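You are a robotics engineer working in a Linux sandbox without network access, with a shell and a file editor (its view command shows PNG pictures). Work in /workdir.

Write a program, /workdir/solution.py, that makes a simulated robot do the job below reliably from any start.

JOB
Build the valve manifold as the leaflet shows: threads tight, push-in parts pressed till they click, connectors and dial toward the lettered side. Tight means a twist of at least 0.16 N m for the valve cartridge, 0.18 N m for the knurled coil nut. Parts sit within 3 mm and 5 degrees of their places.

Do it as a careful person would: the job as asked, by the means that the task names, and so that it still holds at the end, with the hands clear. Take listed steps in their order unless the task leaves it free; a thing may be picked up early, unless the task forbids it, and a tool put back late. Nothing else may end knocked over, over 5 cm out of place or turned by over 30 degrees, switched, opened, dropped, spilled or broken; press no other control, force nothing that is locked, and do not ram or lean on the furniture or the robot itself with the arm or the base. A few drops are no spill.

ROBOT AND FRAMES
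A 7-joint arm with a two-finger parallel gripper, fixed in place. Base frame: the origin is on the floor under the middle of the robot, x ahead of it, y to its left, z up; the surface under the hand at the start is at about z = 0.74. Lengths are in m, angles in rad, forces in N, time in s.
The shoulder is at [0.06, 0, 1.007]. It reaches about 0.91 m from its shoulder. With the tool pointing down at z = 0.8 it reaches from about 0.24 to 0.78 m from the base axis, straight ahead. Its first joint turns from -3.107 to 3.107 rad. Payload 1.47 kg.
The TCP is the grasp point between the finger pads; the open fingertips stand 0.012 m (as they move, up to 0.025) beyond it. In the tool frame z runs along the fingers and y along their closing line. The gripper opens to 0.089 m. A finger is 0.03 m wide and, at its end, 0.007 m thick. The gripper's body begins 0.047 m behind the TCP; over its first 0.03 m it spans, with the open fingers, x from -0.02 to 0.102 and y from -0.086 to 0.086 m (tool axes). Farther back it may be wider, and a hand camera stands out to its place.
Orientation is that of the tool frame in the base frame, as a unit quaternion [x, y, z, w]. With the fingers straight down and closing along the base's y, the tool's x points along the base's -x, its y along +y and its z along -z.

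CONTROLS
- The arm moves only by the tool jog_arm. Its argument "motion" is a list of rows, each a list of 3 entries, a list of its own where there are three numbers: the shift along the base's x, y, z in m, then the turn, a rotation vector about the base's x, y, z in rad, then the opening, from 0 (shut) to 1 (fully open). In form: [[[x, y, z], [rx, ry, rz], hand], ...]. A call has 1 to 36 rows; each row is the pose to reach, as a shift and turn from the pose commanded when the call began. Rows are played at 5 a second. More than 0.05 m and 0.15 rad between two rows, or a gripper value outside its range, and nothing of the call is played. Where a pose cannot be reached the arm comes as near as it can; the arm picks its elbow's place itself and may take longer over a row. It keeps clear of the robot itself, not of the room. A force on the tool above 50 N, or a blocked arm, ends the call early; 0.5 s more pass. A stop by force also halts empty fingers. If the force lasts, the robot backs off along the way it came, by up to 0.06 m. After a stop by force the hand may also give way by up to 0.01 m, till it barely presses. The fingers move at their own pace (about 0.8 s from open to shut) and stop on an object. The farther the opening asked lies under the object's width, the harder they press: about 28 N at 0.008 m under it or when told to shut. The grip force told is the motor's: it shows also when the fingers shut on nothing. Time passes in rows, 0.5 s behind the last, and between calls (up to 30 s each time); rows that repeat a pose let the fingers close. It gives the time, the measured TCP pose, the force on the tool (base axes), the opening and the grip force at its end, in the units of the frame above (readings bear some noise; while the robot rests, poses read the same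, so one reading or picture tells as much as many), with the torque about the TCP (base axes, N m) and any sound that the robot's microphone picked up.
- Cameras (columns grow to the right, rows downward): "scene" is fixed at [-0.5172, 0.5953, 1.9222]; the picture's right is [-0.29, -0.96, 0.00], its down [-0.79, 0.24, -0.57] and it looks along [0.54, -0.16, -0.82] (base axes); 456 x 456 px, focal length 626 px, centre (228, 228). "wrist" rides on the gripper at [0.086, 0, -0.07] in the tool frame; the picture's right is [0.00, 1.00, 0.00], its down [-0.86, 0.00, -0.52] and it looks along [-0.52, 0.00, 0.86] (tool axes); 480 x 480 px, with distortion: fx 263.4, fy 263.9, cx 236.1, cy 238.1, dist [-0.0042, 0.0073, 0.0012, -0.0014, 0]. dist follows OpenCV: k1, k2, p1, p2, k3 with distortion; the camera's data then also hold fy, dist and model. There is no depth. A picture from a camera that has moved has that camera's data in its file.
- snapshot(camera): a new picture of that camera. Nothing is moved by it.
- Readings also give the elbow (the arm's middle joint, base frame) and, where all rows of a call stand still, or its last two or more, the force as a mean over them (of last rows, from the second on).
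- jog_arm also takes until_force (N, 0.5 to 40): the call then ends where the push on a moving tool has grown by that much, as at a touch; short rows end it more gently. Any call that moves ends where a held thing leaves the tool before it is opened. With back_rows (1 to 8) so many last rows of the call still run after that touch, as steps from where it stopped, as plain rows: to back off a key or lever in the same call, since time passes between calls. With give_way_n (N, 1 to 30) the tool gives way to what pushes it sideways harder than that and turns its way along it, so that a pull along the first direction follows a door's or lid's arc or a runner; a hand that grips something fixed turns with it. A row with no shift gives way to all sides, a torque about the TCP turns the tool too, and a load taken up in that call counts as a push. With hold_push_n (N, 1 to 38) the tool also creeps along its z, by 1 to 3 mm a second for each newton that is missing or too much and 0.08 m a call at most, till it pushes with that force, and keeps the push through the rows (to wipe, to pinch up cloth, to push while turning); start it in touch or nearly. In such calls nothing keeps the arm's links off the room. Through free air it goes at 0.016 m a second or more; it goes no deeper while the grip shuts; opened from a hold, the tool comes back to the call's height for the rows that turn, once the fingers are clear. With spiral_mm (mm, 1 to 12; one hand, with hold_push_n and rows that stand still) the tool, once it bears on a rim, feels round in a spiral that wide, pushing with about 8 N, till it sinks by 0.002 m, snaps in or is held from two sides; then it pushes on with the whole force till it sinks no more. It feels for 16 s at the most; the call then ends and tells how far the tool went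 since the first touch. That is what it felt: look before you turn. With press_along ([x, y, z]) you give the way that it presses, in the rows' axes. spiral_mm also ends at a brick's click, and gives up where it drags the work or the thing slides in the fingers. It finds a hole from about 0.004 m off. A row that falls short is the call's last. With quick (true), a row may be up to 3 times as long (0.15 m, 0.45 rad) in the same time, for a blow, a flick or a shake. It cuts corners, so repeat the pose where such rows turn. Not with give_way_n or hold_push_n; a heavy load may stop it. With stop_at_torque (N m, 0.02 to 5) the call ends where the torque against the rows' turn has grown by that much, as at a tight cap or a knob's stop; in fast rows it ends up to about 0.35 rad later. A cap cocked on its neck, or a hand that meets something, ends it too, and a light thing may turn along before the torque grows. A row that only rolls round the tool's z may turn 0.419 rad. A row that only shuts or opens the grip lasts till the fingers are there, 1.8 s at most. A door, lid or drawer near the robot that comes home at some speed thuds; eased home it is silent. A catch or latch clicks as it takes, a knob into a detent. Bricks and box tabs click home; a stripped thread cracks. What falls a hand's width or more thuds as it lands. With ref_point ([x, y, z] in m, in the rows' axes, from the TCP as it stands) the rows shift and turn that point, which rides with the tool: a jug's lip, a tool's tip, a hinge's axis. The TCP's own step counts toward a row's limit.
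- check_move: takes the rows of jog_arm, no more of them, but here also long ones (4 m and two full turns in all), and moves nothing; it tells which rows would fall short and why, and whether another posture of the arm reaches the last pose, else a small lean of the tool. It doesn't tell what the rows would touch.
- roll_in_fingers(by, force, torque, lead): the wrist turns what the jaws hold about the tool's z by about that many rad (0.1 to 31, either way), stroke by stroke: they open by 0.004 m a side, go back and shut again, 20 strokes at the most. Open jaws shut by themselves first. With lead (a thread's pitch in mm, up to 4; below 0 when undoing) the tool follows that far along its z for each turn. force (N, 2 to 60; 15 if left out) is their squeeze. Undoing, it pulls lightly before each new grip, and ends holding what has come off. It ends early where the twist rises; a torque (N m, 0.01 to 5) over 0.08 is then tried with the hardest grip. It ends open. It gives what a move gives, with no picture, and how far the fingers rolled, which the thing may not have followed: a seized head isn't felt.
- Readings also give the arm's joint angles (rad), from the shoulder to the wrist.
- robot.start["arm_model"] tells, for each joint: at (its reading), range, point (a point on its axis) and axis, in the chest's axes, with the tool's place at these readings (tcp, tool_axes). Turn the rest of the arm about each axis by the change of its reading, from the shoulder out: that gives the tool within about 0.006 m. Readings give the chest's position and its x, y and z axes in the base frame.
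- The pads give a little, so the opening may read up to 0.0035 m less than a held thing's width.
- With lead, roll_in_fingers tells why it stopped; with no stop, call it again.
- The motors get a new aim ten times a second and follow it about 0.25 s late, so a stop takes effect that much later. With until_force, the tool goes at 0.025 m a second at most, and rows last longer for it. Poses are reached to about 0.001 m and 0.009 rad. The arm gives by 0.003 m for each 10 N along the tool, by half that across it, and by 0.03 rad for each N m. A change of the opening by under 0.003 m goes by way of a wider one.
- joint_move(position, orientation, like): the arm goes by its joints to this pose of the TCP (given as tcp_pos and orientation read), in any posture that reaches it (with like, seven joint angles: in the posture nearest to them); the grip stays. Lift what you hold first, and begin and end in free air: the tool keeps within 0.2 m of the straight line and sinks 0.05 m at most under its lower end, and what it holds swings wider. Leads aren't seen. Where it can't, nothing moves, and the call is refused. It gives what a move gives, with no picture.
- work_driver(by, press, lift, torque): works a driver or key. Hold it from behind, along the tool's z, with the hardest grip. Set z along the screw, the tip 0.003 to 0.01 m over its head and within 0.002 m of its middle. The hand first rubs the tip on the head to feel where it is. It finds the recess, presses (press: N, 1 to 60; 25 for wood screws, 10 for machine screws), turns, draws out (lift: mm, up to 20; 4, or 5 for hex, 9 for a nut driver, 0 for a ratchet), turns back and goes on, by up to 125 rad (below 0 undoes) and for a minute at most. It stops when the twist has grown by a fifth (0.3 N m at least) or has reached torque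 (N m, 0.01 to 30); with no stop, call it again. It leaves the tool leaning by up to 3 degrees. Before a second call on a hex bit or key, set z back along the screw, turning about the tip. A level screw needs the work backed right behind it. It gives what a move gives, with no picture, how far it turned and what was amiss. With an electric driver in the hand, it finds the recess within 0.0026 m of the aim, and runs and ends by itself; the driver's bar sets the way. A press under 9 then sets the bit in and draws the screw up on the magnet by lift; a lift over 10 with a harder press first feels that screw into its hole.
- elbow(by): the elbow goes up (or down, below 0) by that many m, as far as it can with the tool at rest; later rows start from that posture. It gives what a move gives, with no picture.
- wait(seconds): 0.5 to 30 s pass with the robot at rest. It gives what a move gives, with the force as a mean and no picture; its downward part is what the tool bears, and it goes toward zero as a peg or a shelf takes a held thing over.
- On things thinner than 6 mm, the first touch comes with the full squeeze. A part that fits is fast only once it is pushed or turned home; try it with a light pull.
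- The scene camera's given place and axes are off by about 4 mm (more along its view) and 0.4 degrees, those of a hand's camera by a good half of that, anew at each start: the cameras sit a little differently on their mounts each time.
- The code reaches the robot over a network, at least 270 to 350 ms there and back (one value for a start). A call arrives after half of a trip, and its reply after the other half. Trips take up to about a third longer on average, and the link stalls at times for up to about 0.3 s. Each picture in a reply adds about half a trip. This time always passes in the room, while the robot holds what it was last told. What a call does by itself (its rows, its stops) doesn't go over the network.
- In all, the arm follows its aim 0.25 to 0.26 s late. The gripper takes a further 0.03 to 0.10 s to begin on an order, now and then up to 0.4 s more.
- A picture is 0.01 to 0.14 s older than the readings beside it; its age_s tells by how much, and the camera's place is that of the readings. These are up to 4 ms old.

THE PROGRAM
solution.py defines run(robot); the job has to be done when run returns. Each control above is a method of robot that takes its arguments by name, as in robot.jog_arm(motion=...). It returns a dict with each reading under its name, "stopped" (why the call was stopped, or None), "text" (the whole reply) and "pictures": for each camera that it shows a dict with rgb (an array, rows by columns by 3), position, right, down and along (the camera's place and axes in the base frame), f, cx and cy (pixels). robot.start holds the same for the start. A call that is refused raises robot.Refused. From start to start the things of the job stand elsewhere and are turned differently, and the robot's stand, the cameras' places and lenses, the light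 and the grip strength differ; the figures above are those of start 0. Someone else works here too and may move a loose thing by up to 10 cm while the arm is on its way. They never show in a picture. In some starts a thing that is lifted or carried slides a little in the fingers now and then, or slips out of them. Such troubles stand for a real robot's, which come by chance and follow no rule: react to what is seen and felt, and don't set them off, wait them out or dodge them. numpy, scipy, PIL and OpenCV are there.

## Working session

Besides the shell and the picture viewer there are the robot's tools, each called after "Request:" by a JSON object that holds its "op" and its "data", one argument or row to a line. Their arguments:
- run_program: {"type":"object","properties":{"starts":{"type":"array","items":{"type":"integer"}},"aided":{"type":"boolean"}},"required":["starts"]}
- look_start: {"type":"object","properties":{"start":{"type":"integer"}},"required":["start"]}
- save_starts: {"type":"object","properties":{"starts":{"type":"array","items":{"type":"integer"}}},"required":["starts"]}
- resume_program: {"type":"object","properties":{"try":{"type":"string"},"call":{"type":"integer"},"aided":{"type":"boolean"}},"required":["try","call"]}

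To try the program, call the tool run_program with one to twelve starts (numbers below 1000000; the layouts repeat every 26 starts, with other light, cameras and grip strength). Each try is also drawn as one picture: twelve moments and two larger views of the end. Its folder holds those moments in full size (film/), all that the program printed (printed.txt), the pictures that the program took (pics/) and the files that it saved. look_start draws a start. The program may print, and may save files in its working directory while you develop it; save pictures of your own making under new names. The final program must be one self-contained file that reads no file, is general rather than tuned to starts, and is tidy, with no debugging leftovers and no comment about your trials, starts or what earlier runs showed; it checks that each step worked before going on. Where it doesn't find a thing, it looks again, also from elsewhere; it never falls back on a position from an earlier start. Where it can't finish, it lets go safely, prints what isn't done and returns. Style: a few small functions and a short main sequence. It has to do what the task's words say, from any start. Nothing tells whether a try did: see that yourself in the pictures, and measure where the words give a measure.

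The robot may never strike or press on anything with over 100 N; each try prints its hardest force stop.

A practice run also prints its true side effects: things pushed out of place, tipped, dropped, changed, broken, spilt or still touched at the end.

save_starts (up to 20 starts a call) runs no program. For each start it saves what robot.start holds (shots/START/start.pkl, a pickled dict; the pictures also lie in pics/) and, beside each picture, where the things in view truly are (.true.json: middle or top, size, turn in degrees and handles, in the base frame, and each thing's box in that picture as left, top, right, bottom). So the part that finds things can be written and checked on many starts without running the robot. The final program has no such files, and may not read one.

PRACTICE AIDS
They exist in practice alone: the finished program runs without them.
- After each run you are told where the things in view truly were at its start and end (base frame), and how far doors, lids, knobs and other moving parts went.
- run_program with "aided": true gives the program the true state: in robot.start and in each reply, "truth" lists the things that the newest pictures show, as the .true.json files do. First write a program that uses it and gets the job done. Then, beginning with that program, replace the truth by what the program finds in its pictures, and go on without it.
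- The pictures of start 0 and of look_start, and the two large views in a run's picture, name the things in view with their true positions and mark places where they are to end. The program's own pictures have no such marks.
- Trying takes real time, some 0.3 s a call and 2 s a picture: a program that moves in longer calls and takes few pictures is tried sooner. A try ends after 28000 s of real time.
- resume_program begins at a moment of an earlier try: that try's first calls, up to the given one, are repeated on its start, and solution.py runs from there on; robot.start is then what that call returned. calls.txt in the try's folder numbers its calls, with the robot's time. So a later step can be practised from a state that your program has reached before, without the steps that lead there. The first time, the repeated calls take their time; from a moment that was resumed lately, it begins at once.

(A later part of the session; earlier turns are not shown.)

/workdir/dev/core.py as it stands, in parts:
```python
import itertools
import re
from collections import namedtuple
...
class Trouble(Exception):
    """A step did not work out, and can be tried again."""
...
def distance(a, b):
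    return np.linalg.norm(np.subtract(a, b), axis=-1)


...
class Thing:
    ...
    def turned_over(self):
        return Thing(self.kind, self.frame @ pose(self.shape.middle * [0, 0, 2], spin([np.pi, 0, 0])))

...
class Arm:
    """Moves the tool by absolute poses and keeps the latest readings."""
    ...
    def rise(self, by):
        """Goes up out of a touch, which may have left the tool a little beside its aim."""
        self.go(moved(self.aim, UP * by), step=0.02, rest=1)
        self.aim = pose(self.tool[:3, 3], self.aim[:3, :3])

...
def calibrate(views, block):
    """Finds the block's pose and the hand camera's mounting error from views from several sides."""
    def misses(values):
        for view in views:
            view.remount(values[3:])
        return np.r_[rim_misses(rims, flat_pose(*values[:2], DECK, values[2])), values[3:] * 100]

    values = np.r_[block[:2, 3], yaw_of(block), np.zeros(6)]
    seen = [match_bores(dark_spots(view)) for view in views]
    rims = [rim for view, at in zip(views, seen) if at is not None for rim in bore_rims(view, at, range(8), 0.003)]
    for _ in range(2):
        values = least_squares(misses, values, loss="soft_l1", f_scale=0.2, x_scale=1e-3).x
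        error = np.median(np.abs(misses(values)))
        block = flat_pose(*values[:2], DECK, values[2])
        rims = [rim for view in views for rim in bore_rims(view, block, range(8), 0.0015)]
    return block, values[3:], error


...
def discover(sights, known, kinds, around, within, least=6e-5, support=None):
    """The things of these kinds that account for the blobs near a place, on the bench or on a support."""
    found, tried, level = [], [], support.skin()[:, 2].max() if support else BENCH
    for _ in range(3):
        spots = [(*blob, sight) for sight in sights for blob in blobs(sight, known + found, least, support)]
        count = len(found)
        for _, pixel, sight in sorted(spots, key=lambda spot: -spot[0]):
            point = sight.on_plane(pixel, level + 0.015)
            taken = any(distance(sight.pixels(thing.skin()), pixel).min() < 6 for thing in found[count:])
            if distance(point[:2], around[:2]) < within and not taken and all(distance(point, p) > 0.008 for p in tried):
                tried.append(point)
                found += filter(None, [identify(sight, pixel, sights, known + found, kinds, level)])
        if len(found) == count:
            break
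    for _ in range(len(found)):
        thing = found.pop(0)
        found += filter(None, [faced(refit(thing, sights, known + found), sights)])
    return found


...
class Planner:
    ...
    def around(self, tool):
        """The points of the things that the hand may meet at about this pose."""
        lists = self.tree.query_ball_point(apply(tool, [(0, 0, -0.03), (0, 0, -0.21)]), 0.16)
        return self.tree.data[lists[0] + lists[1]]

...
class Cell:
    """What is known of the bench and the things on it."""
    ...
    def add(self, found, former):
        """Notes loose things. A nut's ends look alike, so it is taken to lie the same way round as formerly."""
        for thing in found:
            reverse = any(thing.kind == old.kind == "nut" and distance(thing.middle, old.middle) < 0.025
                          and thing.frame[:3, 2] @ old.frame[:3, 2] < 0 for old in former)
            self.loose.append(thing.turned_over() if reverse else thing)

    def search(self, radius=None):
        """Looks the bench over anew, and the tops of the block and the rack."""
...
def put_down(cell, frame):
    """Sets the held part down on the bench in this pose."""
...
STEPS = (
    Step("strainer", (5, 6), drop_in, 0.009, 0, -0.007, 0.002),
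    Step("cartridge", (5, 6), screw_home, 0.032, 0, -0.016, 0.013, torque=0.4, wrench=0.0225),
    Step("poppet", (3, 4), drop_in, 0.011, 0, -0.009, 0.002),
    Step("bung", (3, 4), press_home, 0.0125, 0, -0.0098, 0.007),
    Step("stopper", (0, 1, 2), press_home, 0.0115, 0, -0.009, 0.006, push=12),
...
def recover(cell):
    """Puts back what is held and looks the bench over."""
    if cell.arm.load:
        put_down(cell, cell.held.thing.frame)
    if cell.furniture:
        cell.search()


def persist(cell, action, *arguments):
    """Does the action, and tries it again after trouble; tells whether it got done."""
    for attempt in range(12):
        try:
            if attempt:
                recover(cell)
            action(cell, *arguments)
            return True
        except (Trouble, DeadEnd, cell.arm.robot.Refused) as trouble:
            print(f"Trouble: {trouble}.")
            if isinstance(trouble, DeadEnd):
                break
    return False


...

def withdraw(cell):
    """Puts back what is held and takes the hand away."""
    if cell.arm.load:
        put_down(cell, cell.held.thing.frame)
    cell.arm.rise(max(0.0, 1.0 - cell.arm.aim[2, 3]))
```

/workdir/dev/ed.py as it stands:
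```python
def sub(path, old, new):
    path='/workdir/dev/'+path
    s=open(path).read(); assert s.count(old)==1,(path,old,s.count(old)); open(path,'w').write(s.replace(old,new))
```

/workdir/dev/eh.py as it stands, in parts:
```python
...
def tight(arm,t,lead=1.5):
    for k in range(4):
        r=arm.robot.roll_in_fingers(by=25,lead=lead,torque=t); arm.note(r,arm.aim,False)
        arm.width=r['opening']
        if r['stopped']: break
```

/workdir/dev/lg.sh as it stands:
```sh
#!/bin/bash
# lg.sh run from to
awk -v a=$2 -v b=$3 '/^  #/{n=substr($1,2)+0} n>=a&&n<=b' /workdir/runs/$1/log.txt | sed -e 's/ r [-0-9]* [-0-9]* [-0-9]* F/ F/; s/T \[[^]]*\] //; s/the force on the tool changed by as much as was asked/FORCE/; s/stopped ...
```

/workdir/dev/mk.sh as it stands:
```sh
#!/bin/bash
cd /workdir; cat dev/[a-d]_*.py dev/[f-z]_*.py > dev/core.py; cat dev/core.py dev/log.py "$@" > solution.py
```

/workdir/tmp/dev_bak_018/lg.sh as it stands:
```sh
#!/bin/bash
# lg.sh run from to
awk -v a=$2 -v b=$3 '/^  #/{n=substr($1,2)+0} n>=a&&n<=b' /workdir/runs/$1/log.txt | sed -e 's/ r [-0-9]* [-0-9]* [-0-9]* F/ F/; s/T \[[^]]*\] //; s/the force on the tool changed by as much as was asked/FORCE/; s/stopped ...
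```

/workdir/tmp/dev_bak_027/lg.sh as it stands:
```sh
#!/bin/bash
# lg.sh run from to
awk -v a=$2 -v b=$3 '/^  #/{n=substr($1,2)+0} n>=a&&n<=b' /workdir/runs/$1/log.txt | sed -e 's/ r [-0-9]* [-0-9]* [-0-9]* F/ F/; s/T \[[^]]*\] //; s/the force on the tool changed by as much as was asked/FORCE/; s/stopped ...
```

```bash
cd /workdir; for s in 151 155; do grep -E "^(FIT|TROUBLE|INSPECT nut|PICK nut|PUT|DRAG|DONE)" runs/028_start$s/log.txt | sed -n '/FIT nut/,$p' | sed -E 's/width [0-9.]* //; s/^INSPECT nut\([^)]*\)/I/' | cut -c1-170; echo; done; tail -5 runs/028_start151/log.txt | cut -c1-200
```

```text
FIT nut 5
I 2 -> nut(0.4974 0.2785 0.748 yaw -161 tilt 180) true [0.497, 0.278, 0.747] yaw -122.0 tilt 0 err 0.4 0.5
PICK nut(0.4974 0.2785 0.748 yaw -161 tilt 180) play 0.006 lean 0.00 to nut(0.5000 0.1000 0.748 yaw 163 tilt 180)
PUT nut(0.5000 0.1000 0.748 yaw 163 tilt 180)
I 2 -> nut(0.5923 0.4052 0.748 yaw -164 tilt 180) true [0.592, 0.405, 0.747] yaw -50.0 tilt 0 err 0.3 0.2
PICK nut(0.5923 0.4052 0.748 yaw -164 tilt 180) play 0.006 lean 1.13 to nut(0.5200 0.2600 0.754 yaw -106 tilt 90)
PUT nut(0.5200 0.2600 0.754 yaw -106 tilt 90)
I 2 -> nut(0.5204 0.2604 0.754 yaw -152 tilt 90) true [0.52, 0.26, 0.754] yaw -60.0 tilt 90 err 0.4 0.4
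PICK nut(0.5204 0.2604 0.754 yaw -152 tilt 90) play 0.006 lean 0.00 to nut(0.6000 0.0400 0.754 yaw -148 tilt 90)
PUT nut(0.6000 0.0400 0.754 yaw -148 tilt 90)
I 2 -> nut(0.4999 0.1005 0.748 yaw -119 tilt 180) true [0.5, 0.1, 0.747] yaw -158.0 tilt 0 err -0.1 0.5
PICK nut(0.4999 0.1005 0.748 yaw -119 tilt 180) play 0.006 lean 0.00 to nut(0.5000 0.1000 0.748 yaw -167 tilt 180)
PUT nut(0.5000 0.1000 0.748 yaw -167 tilt 180)
I 2 -> nut(0.5004 0.1006 0.748 yaw 159 tilt 180) true [0.5, 0.101, 0.747] yaw 155.0 tilt 0 err 0.4 -0.4
PICK nut(0.5004 0.1006 0.748 yaw 159 tilt 180) play 0.006 lean 1.13 to nut(0.5000 0.1000 0.754 yaw -122 tilt 90)
PUT nut(0.5000 0.1000 0.754 yaw -122 tilt 90)
I 2 -> nut(0.4961 0.1195 0.754 yaw -167 tilt 90) true [0.496, 0.119, 0.754] yaw 102.0 tilt 90 err 0.1 0.5
I 2 -> nut(0.4958 0.1196 0.754 yaw -169 tilt 90) true [0.496, 0.119, 0.754] yaw 102.0 tilt 90 err -0.2 0.6
PICK nut(0.4958 0.1196 0.754 yaw -169 tilt 90) play 0.006 lean 0.00 to nut(0.5000 0.1000 0.754 yaw -126 tilt 90)
PUT nut(0.5000 0.1000 0.754 yaw -126 tilt 90)
TROUBLE no nut can be taken
FIT nut 5
I 2 -> nut(0.4988 0.1015 0.754 yaw -125 tilt 90) true [0.498, 0.101, 0.754] yaw 144.0 tilt 90 err 0.8 0.5
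PICK nut(0.4988 0.1015 0.754 yaw -125 tilt 90) play 0.006 lean -0.44 to nut(0.6200 -0.0800 0.747 yaw -8 tilt 0)
PUT nut(0.6200 -0.0800 0.747 yaw -8 tilt 0)
I 2 -> nut(0.6202 -0.0794 0.747 yaw 27 tilt 0) 
PICK nut(0.6202 -0.0794 0.747 yaw 27 tilt 0) play 0.006 lean 0.00 to nut(0.3223 0.4744 0.842 yaw 90 tilt 0)
TROUBLE the thread of the nut does not take
PUT nut(0.6202 -0.0794 0.748 yaw -153 tilt 180)
FIT nut 5
I 2 -> nut(0.6009 0.0386 0.754 yaw -149 tilt 90) 
PICK nut(0.6009 0.0386 0.754 yaw -149 tilt 90) play 0.006 lean -0.44 to nut(0.6400 0.1000 0.747 yaw 10 tilt 0)
PUT nut(0.6400 0.1000 0.747 yaw 10 tilt 0)
I 2 -> nut(0.6396 0.1005 0.747 yaw 5 tilt 0) 
PICK nut(0.6396 0.1005 0.747 yaw 5 tilt 0) play 0.006 lean 0.00 to nut(0.3219 0.4740 0.842 yaw 60 tilt 0)
TROUBLE the thread of the nut does not take
PUT nut(0.6396 0.1005 0.748 yaw -175 tilt 180)
FIT nut 5
I 2 -> nut(0.6401 0.1006 0.748 yaw 178 tilt 180) 
PICK nut(0.6401 0.1006 0.748 yaw 178 tilt 180) play 0.006 lean 1.13 to nut(0.5200 0.0800 0.754 yaw -125 tilt 90)
PUT nut(0.5200 0.0800 0.754 yaw -125 tilt 90)
I 2 -> nut(0.5212 0.0786 0.754 yaw -170 tilt 90) 
PICK nut(0.5212 0.0786 0.754 yaw -170 tilt 90) play 0.006 lean 0.00 to nut(0.5200 0.0800 0.754 yaw -130 tilt 90)
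PUT nut(0.5200 0.0800 0.754 yaw -130 tilt 90)
I 2 -> nut(0.5019 0.0973 0.754 yaw 50 tilt 90) 
I 2 -> nut(0.5022 0.0966 0.754 yaw 51 tilt 90) 
PICK nut(0.5022 0.0966 0.754 yaw 51 tilt 90) play 0.006 lean 0.00 to nut(0.5000 0.1000 0.754 yaw 4 tilt 90)
PUT nut(0.5000 0.1000 0.754 yaw 4 tilt 90)
I 2 -> nut(0.5010 0.1014 0.754 yaw 5 tilt 90) 
PICK nut(0.5010 0.1014 0.754 yaw 5 tilt 90) play 0.006 lean -0.44 to nut(0.5600 0.0600 0.747 yaw 7 tilt 0)
PUT nut(0.5600 0.0600 0.747 yaw 7 tilt 0)
I 2 -> nut(0.5615 0.0607 0.747 yaw -12 tilt 0) 
PICK nut(0.5615 0.0607 0.747 yaw -12 tilt 0) play 0.006 lean 0.00 to nut(0.3219 0.4741 0.842 yaw 45 tilt 0)
TROUBLE the thread of the nut does not take
PUT nut(0.5615 0.0607 0.748 yaw 168 tilt 180)
FIT nut 5
I 2 -> nut(0.5623 0.0607 0.748 yaw -180 tilt 180) 
PICK nut(0.5623 0.0607 0.748 yaw -180 tilt 180) play 0.006 lean 1.13 to nut(0.5600 0.0600 0.754 yaw -128 tilt 90)
PUT nut(0.5600 0.0600 0.754 yaw -128 tilt 90)
I 2 -> nut(0.5603 0.0596 0.754 yaw -173 tilt 90) 
PICK nut(0.5603 0.0596 0.754 yaw -173 tilt 90) play 0.006 lean 0.00 to nut(0.5600 0.0600 0.754 yaw -136 tilt 90)
PUT nut(0.5600 0.0600 0.754 yaw -136 tilt 90)
I 2 -> nut(0.5619 0.0594 0.754 yaw -136 tilt 90) 
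PICK nut(0.5619 0.0594 0.754 yaw -136 tilt 90) play 0.006 lean -0.44 to nut(0.6200 0.0200 0.747 yaw 2 tilt 0)
PUT nut(0.6200 0.0200 0.747 yaw 2 tilt 0)
I 2 -> nut(0.6204 0.0199 0.747 yaw -22 tilt 0) 
PICK nut(0.6204 0.0199 0.747 yaw -22 tilt 0) play 0.006 lean 0.00 to nut(0.3219 0.4738 0.842 yaw 30 tilt 0)
DONE nut 5 cpu 12.6

FIT nut 5
I 2 -> nut(0.3862 0.2263 0.748 yaw -116 tilt 180) true [0.386, 0.226, 0.747] yaw 4.0 tilt 0 err 0.2 0.3
PICK nut(0.3862 0.2263 0.748 yaw -116 tilt 180) play 0.006 lean 1.13 to nut(0.5800 0.0400 0.754 yaw 23 tilt 90)
PUT nut(0.5800 0.0400 0.754 yaw 23 tilt 90)
I 2 -> nut(0.5672 0.2174 0.748 yaw -115 tilt 180) true [0.567, 0.217, 0.747] yaw 137.0 tilt 0 err 0.2 0.4
PICK nut(0.5672 0.2174 0.748 yaw -115 tilt 180) play 0.006 lean 0.00 to nut(0.5400 0.2000 0.748 yaw -67 tilt 180)
PUT nut(0.5400 0.2000 0.748 yaw -67 tilt 180)
I 2 -> nut(0.5401 0.2009 0.748 yaw -128 tilt 180) true [0.54, 0.2, 0.747] yaw -175.0 tilt 0 err 0.1 0.9
PICK nut(0.5401 0.2009 0.748 yaw -128 tilt 180) play 0.006 lean 0.00 to nut(0.5400 0.2000 0.748 yaw -157 tilt 180)
PUT nut(0.5400 0.2000 0.748 yaw -157 tilt 180)
I 2 -> nut(0.5406 0.2002 0.748 yaw -121 tilt 180) true [0.541, 0.199, 0.747] yaw 156.0 tilt 0 err -0.4 1.2
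PICK nut(0.5406 0.2002 0.748 yaw -121 tilt 180) play 0.006 lean 0.00 to nut(0.5400 0.2000 0.748 yaw -157 tilt 180)
PUT nut(0.5400 0.2000 0.748 yaw -157 tilt 180)
I 2 -> nut(0.5399 0.2002 0.748 yaw -65 tilt 180) true [0.54, 0.2, 0.747] yaw 133.0 tilt 0 err -0.1 0.2
PICK nut(0.5399 0.2002 0.748 yaw -65 tilt 180) play 0.006 lean 1.13 to nut(0.5400 0.2000 0.754 yaw 41 tilt 90)
PUT nut(0.5400 0.2000 0.754 yaw 41 tilt 90)
I 2 -> nut(0.5387 0.2025 0.754 yaw -159 tilt 90) true [0.539, 0.202, 0.754] yaw 112.0 tilt 90 err -0.3 0.5
PICK nut(0.5387 0.2025 0.754 yaw -159 tilt 90) play 0.006 lean 0.00 to nut(0.5400 0.2000 0.754 yaw -106 tilt 90)
PUT nut(0.5400 0.2000 0.754 yaw -106 tilt 90)
TROUBLE no nut can be taken
FIT nut 5
I 2 -> nut(0.5375 0.2008 0.754 yaw -104 tilt 90) true [0.537, 0.2, 0.754] yaw 165.0 tilt 90 err 0.5 0.8
PICK nut(0.5375 0.2008 0.754 yaw -104 tilt 90) play 0.006 lean -0.44 to nut(0.5400 0.2000 0.747 yaw 23 tilt 0)
PUT nut(0.5400 0.2000 0.747 yaw 23 tilt 0)
I 2 -> nut(0.5397 0.2004 0.747 yaw 55 tilt 0) true [0.54, 0.2, 0.747] yaw -70.0 tilt 180 err -0.3 0.4
PICK nut(0.5397 0.2004 0.747 yaw 55 tilt 0) play 0.006 lean 0.00 to nut(0.3927 0.4751 0.842 yaw 90 tilt 0)
TROUBLE the thread of the nut does not take
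PUT nut(0.5397 0.2004 0.748 yaw -125 tilt 180)
FIT nut 5
I 2 -> nut(0.5383 0.2003 0.748 yaw 168 tilt 180) true [0.538, 0.2, 0.747] yaw -80.0 tilt 180 err 0.3 0.3
PICK nut(0.5383 0.2003 0.748 yaw 168 tilt 180) play 0.006 lean 1.13 to nut(0.4800 0.1600 0.754 yaw -114 tilt 90)
PUT nut(0.4800 0.1600 0.754 yaw -114 tilt 90)
I 2 -> nut(0.4814 0.1591 0.754 yaw -159 tilt 90) true [0.481, 0.158, 0.754] yaw -70.0 tilt 90 err 0.4 1.1
PICK nut(0.4814 0.1591 0.754 yaw -159 tilt 90) play 0.006 lean 0.00 to nut(0.4800 0.1600 0.754 yaw -108 tilt 90)
PUT nut(0.4800 0.1600 0.754 yaw -108 tilt 90)
I 2 -> nut(0.4776 0.1612 0.754 yaw -108 tilt 90) true [0.477, 0.16, 0.754] yaw -19.0 tilt 90 err 0.6 1.2
PICK nut(0.4776 0.1612 0.754 yaw -108 tilt 90) play 0.006 lean -0.44 to nut(0.5400 0.2000 0.747 yaw 23 tilt 0)
PUT nut(0.5400 0.2000 0.747 yaw 23 tilt 0)
I 2 -> nut(0.5415 0.2004 0.747 yaw 49 tilt 0) true [0.541, 0.2, 0.747] yaw -172.0 tilt 0 err 0.5 0.4
PICK nut(0.5415 0.2004 0.747 yaw 49 tilt 0) play 0.006 lean 0.00 to nut(0.3927 0.4748 0.842 yaw 90 tilt 0)
DONE nut 5 cpu 13.4

  #857 2378.4 jog<feel_to<standing_proud<tighten [0.3214, 0.4739, 0.8736] e -0.6 -0.1 4.8 r 0 0 0 F [-0.5, 0.0, 0.1] T [0.02, -0.02, -0.01] w 0.0 18.5 stopped in row 7: the force on the tool changed b
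  #858 2379.9 jog<go<rise<standing_proud [0.3214, 0.4738, 0.903] e 0.0 -0.1 -0.6 r 0 0 0 F [-0.2, -0.2, 0.1] T [0.03, -0.01, -0.02] w 0.0 16.5  
PROUD -0.2
DONE nut 5 cpu 12.6
  #859 2381.9 jog<go<rise<withdraw [0.3217, 0.474, 1.0005] e 0.3 0.2 0.5 r 1 -2 0 F [-0.8, -0.6, -0.2] T [-0.02, 0.01, 0.0] w 0.0 17.1  
```

View /workdir/runs/028_start151/film.png

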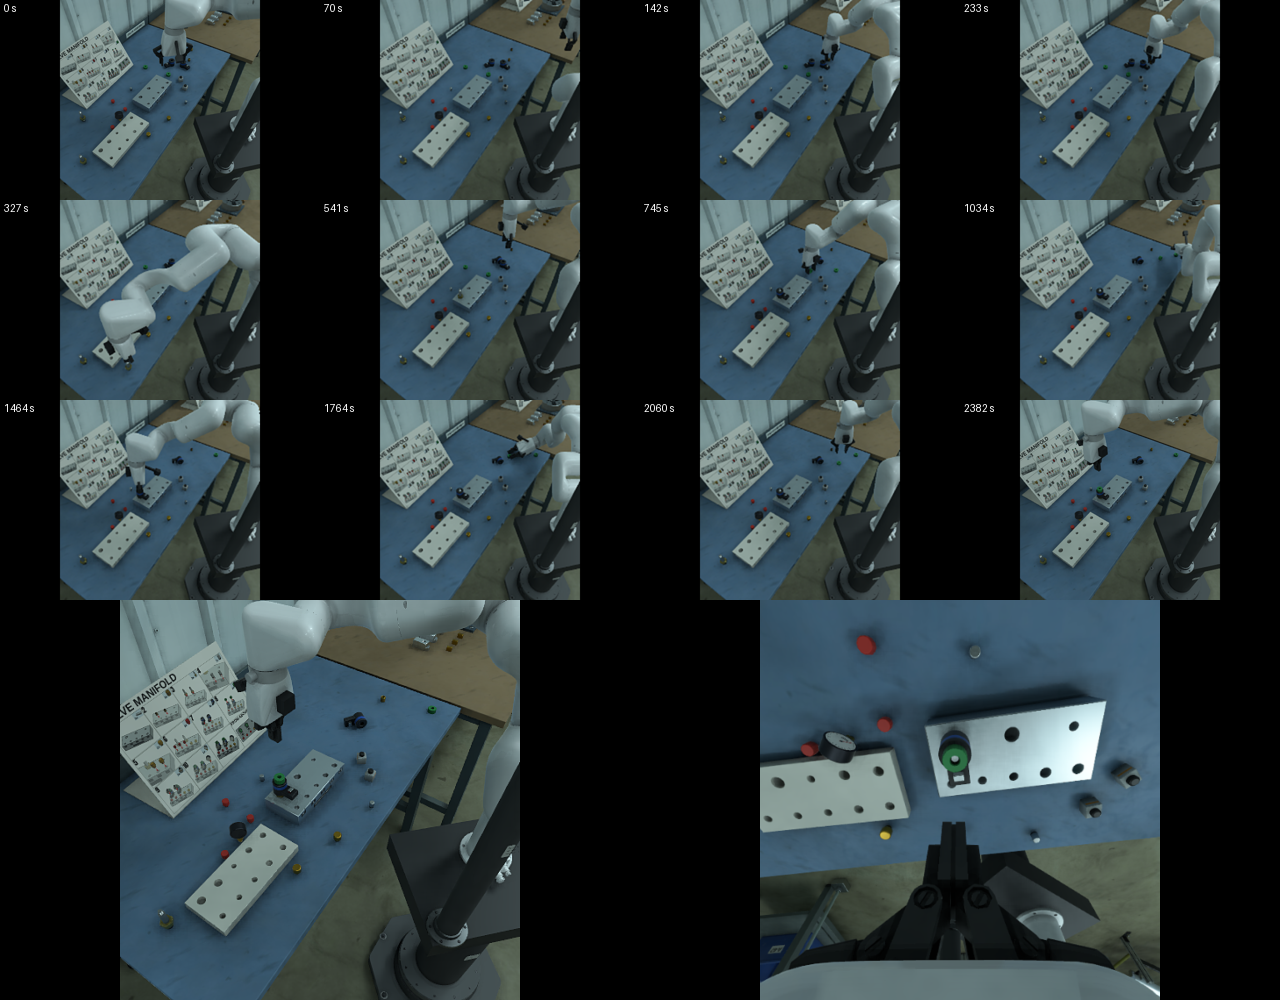

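```bash
cd /workdir; for s in 151 152 153 155; do grep -E "^SEARCH" runs/028_start$s/log.txt | head -3 | while read l; do echo "$l" | grep -oE "[a-z]+\(" | sort | uniq -c | tr -d '(\n' | tr -s ' '; echo; done; echo; done; dev/lg.sh 028_start153 24 44 150 | grep -v picture; sed -n '/^SURVEY/,/^  #/p' runs/028_start153/log.txt | grep -E "poppet|SURVEY" | cut -c1-200; grep -m1 ^SEARCH runs/028_start153/log.txt | grep -oE "gauge\([^)]*\)"
```

```text
 2 bung 2 cartridge 2 coil 2 connector 1 gauge 2 nut 2 poppet 3 stopper 2 strainer
 2 bung 2 cartridge 2 coil 2 connector 1 gauge 2 nut 2 poppet 3 stopper 2 strainer
 2 bung 1 cartridge 2 coil 2 connector 1 gauge 2 nut 2 poppet 3 stopper 1 strainer

 2 bung 2 cartridge 2 coil 2 connector 1 gauge 1 nut 2 poppet 3 stopper 2 strainer
 2 bung 2 cartridge 2 coil 2 connector 1 gauge 2 nut 2 poppet 3 stopper 2 strainer
 2 bung 1 cartridge 2 coil 2 connector 1 gauge 2 nut 2 poppet 3 stopper 1 strainer

 2 bung 2 cartridge 2 coil 2 connector 1 gauge 2 nut 2 poppet 3 stopper 2 strainer
 2 bung 2 cartridge 2 coil 2 connector 1 gauge 2 nut 2 poppet 3 stopper 2 strainer
 2 bung 1 cartridge 2 coil 2 connector 1 gauge 2 nut 2 poppet 3 stopper 1 strainer

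 2 bung 2 cartridge 2 coil 2 connector 1 gauge 2 nut 2 poppet 3 stopper 2 strainer
 2 bung 2 cartridge 2 coil 3 connector 1 gauge 2 nut 2 poppet 3 stopper 2 strainer
 2 bung 1 cartridge 2 coil 2 connector 1 gauge 2 nut 3 poppet 3 stopper 1 strainer

  #24   70.4 bend<go<swing<travel [0.3532, -0.0642, 1.0296] e 0.1 -0.3 -0.4 F [-0.6, 0.4, -0.1] w 0.0885 0.1  
  #26   72.4 travel [0.3588, 0.0145, 1.0307] e -0.9 1.8 0.7 F [-0.9, -1.2, -0.5] w 0.0885 0.1  
  #28   74.5 travel [0.3467, 0.0914, 1.0289] e 0.1 2.9 -1.1 F [0.5, -0.1, -0.1] w 0.0885 0.2  
  #30   76.7 travel [0.3134, 0.1602, 1.0299] e -1.3 1.7 -0.1 F [-0.2, -1.3, 0.0] w 0.0885 0.0  
  #32   78.8 travel [0.2647, 0.2184, 1.0293] e -1.3 0.3 -0.7 F [-0.2, 0.3, 0.2] w 0.0885 0.0  
  #34   80.9 travel [0.2047, 0.2629, 1.0302] e 0.9 -0.4 0.2 F [0.6, 0.7, -0.4] w 0.0885 0.1  
  #36   83.0 travel [0.1335, 0.2904, 1.0307] e 1.4 -0.8 0.7 F [0.7, -0.4, 1.1] w 0.0885 0.0  
  #38   85.1 travel [0.0557, 0.298, 1.0305] e 0.0 -2.0 0.5 F [-0.1, -0.6, 0.5] w 0.0885 0.0  
SEARCH coil(0.5161 0.1610 0.760 yaw -129 tilt 0) cartridge(0.1096 0.4911 0.778 yaw 89 tilt 0) connector(0.3497 0.2284 0.757 yaw 95 tilt 0) gauge(0.350
FIT strainer 5
  #40  120.7 bend<go<swing<travel [0.4057, 0.2157, 0.9296] e -0.2 0.3 -0.4 F [0.3, 0.5, 0.0] w 0.0885 0.2  
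  #41  122.2 travel [0.4045, 0.2155, 0.8589] e -1.4 0.1 -0.1 F [0.6, 0.6, 0.4] w 0.0885 0.1  
  #43  124.1 travel [0.4066, 0.217, 0.9297] e 0.7 1.6 -0.3 F [0.4, 0.3, 1.0] w 0.0885 0.0  
  #44  130.4 bend<go<swing<travel [0.406, 0.2154, 0.9304] e 0.1 -0.0 0.4 F [-0.3, -0.4, 0.1] w 0.0885 0.1  
SURVEY cpu 40 [-1.2  0.2 -3.1  2.2  2.6 -0.5] block(0.4280 0.3999 0.761 yaw -45 tilt 0) leaflet(0.5397 0.6533 0.876 yaw -50 tilt 0) rack(0.1823 0.6014 0.752 yaw 134 tilt 0)
     poppet(0.3627 0.2744 0.751 yaw 4 tilt 0) true [0.363, 0.275, 0.751] yaw -128.0 tilt 0 err -0.3 -0.6
     poppet(0.0221 0.5794 0.751 yaw 26 tilt 0) true [0.022, 0.579, 0.751] yaw -45.0 tilt 0 err 0.1 0.4
     poppet(0.3671 0.6157 0.751 yaw 13 tilt 0) true [0.363, 0.275, 0.751] yaw -128.0 tilt 0 err 4.1 340.7
gauge(0.3502 0.6217 0.773 yaw -108 tilt 0)
```

```bash
cd /workdir; python - <<'E'
exec(open('/workdir/dev/ed.py').read())
sub('g_cell.py','''        for thing in found:
            reverse = any(thing.kind == old.kind == "nut" and distance(thing.middle, old.middle) < 0.025
                          and thing.frame[:3, 2] @ old.frame[:3, 2] < 0 for old in former)
            self.loose.append(thing.turned_over() if reverse else thing)
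''','''        for thing in found:
            nuts = [old for old in former if old.kind == thing.kind == "nut"]
            old = min(nuts, key=lambda nut: distance(nut.middle, thing.middle), default=thing)
            reverse = distance(old.middle, thing.middle) < 0.06 and old.frame[:3, 2] @ thing.frame[:3, 2] < -0.5
            self.loose.append(thing.turned_over() if reverse else thing)
''')
sub('c_view.py','''    for _ in range(2):
        values = least_squares''','''    for _ in range(2):
        if len(rims) < 8:
            raise Trouble("the block's bores are not seen")
        values = least_squares''')
sub('a_head.py','import itertools\n','''"""Builds the valve manifold.

The hand camera surveys the bench, and things are found by matching coloured solid models to its pictures.
Each part is looked at again from close by, stood up if it lies, and fitted by touch: dropped in, pressed till it
clicks or screwed tight. After a slip or a miss the bench is looked over and the step is tried again.
"""
import itertools
''')
E
dev/mk.sh; awk 'length>120{print FILENAME": "FNR": "length}' dev/[a-d]_*.py dev/[f-z]_*.py; python -m pyflakes dev/core.py 2>&1 | head; python - <<'E'
import re,ast
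s=open('/workdir/dev/core.py').read(); t=ast.parse(s)
names=[n.name for n in ast.walk(t) if isinstance(n,(ast.FunctionDef,ast.ClassDef))]+[x.id for n in t.body if isinstance(n,ast.Assign) for g in n.targets for x in ast.walk(g) if isinstance(x,ast.Name)]
print([n for n in names if len(re.findall(r'\b'+n+r'\b',s))<2])
E
grep -n -B3 "^# -----" dev/core.py | grep -vE "^[0-9]+-$" | cut -c1-100
```

```text
dev/d_sight.py: 236: 121
python3.13: No module named pyflakes
['run']
34-    """A step did not work out, and trying again would not help."""
37:# ---------------------------------------------------------------- geometry
--
99-    return spin(UP * yaw) @ spin([0, -lean, 0]) @ np.diag([1.0, -1.0, -1.0])
102:# ---------------------------------------------------------------- shapes
--
234-    return np.array([list(itertools.product(*np.transpose(limits))) for limits in boxes])
237:# ---------------------------------------------------------------- arm
--
385-    return moved(lifted(tool), -heading(bearing(tool[:3, 3])) * max(0.0, reach_of(tool[:3, 3]) -
388:# ---------------------------------------------------------------- pictures
--
426-    return apply(frame, np.dstack([x, y, 0 * x]))
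429:# ---------------------------------------------------------------- the block
--
519-        block = block @ flat_pose(*fit.x[:2], 0, fit.x[2])
520-    return block if (np.abs(fit.fun) < 0.0006).reshape(-1, 2).mean(0).min() > 0.45 else None
522:# ---------------------------------------------------------------- finding things
--
764-    return found
767:# ---------------------------------------------------------------- planning grasps
--
940-                return tool
941-        return None
943:# ---------------------------------------------------------------- knowing the bench
--
1070-        raise Trouble(f"no {kind} is seen well")
1073:# ---------------------------------------------------------------- handling parts
--
1149-    raise Trouble(f"no {step.kind} can be taken")
1152:# ---------------------------------------------------------------- fitting parts
```

```bash
cd /workdir; python - <<'E'
exec(open('/workdir/dev/ed.py').read())
sub('d_sight.py','''            if distance(point[:2], around[:2]) < within and not taken and all(distance(point, p) > 0.008 for p in tried):
''','''            fresh = all(distance(point, other) > 0.008 for other in tried)
            if distance(point[:2], around[:2]) < within and fresh and not taken:
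''')
for f in ('c_view.py','f_plan.py'):
    s=open('dev/'+f).read().rstrip('\n')+'\n\n'; open('dev/'+f,'w').write(s)
s=open('dev/h_job.py').read()
a=s.index('def persist(')
s=s[:a]+'''def withdraw(cell):
    """Puts back what is held and takes the hand away."""
    if cell.arm.load:
        put_down(cell, cell.held.thing.frame)
    cell.arm.rise(max(0.0, 1.0 - cell.arm.aim[2, 3]))


def persist(cell, subject, action, *arguments):
    """Does the action, and tries it again after trouble; tells whether it got done."""
    for attempt in range(12):
        try:
            if attempt:
                recover(cell)
            action(cell, *arguments)
            return True
        except (Trouble, DeadEnd, cell.arm.robot.Refused) as trouble:
            print(f"Trouble with the {subject}: {trouble}.")
            if isinstance(trouble, DeadEnd):
                break
    return False


def run(robot):
    cell, to_do = Cell(Arm(robot)), [(step, bore) for step in STEPS for bore in step.bores]
    if persist(cell, "survey", Cell.survey):
        while to_do and persist(cell, to_do[0][0].kind, fit, *to_do[0]):
            to_do.pop(0)
    persist(cell, "withdrawal", withdraw)
    print("Not fitted: " + ", ".join(step.kind for step, _ in to_do) if to_do else "The manifold is built.")
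'''
open('dev/h_job.py','w').write(s)
E
dev/mk.sh; cp dev/core.py solution.py; python -c "
import ast;s=open('/workdir/solution.py').read();ast.parse(s);import re;print(len(s.splitlines()),max(map(len,s.splitlines())),len(re.findall(r'\n\n\n\n',s)),len(re.findall(r'[^\n]\n\n# ----',s)))"
```

```text
1329 120 0 0
```

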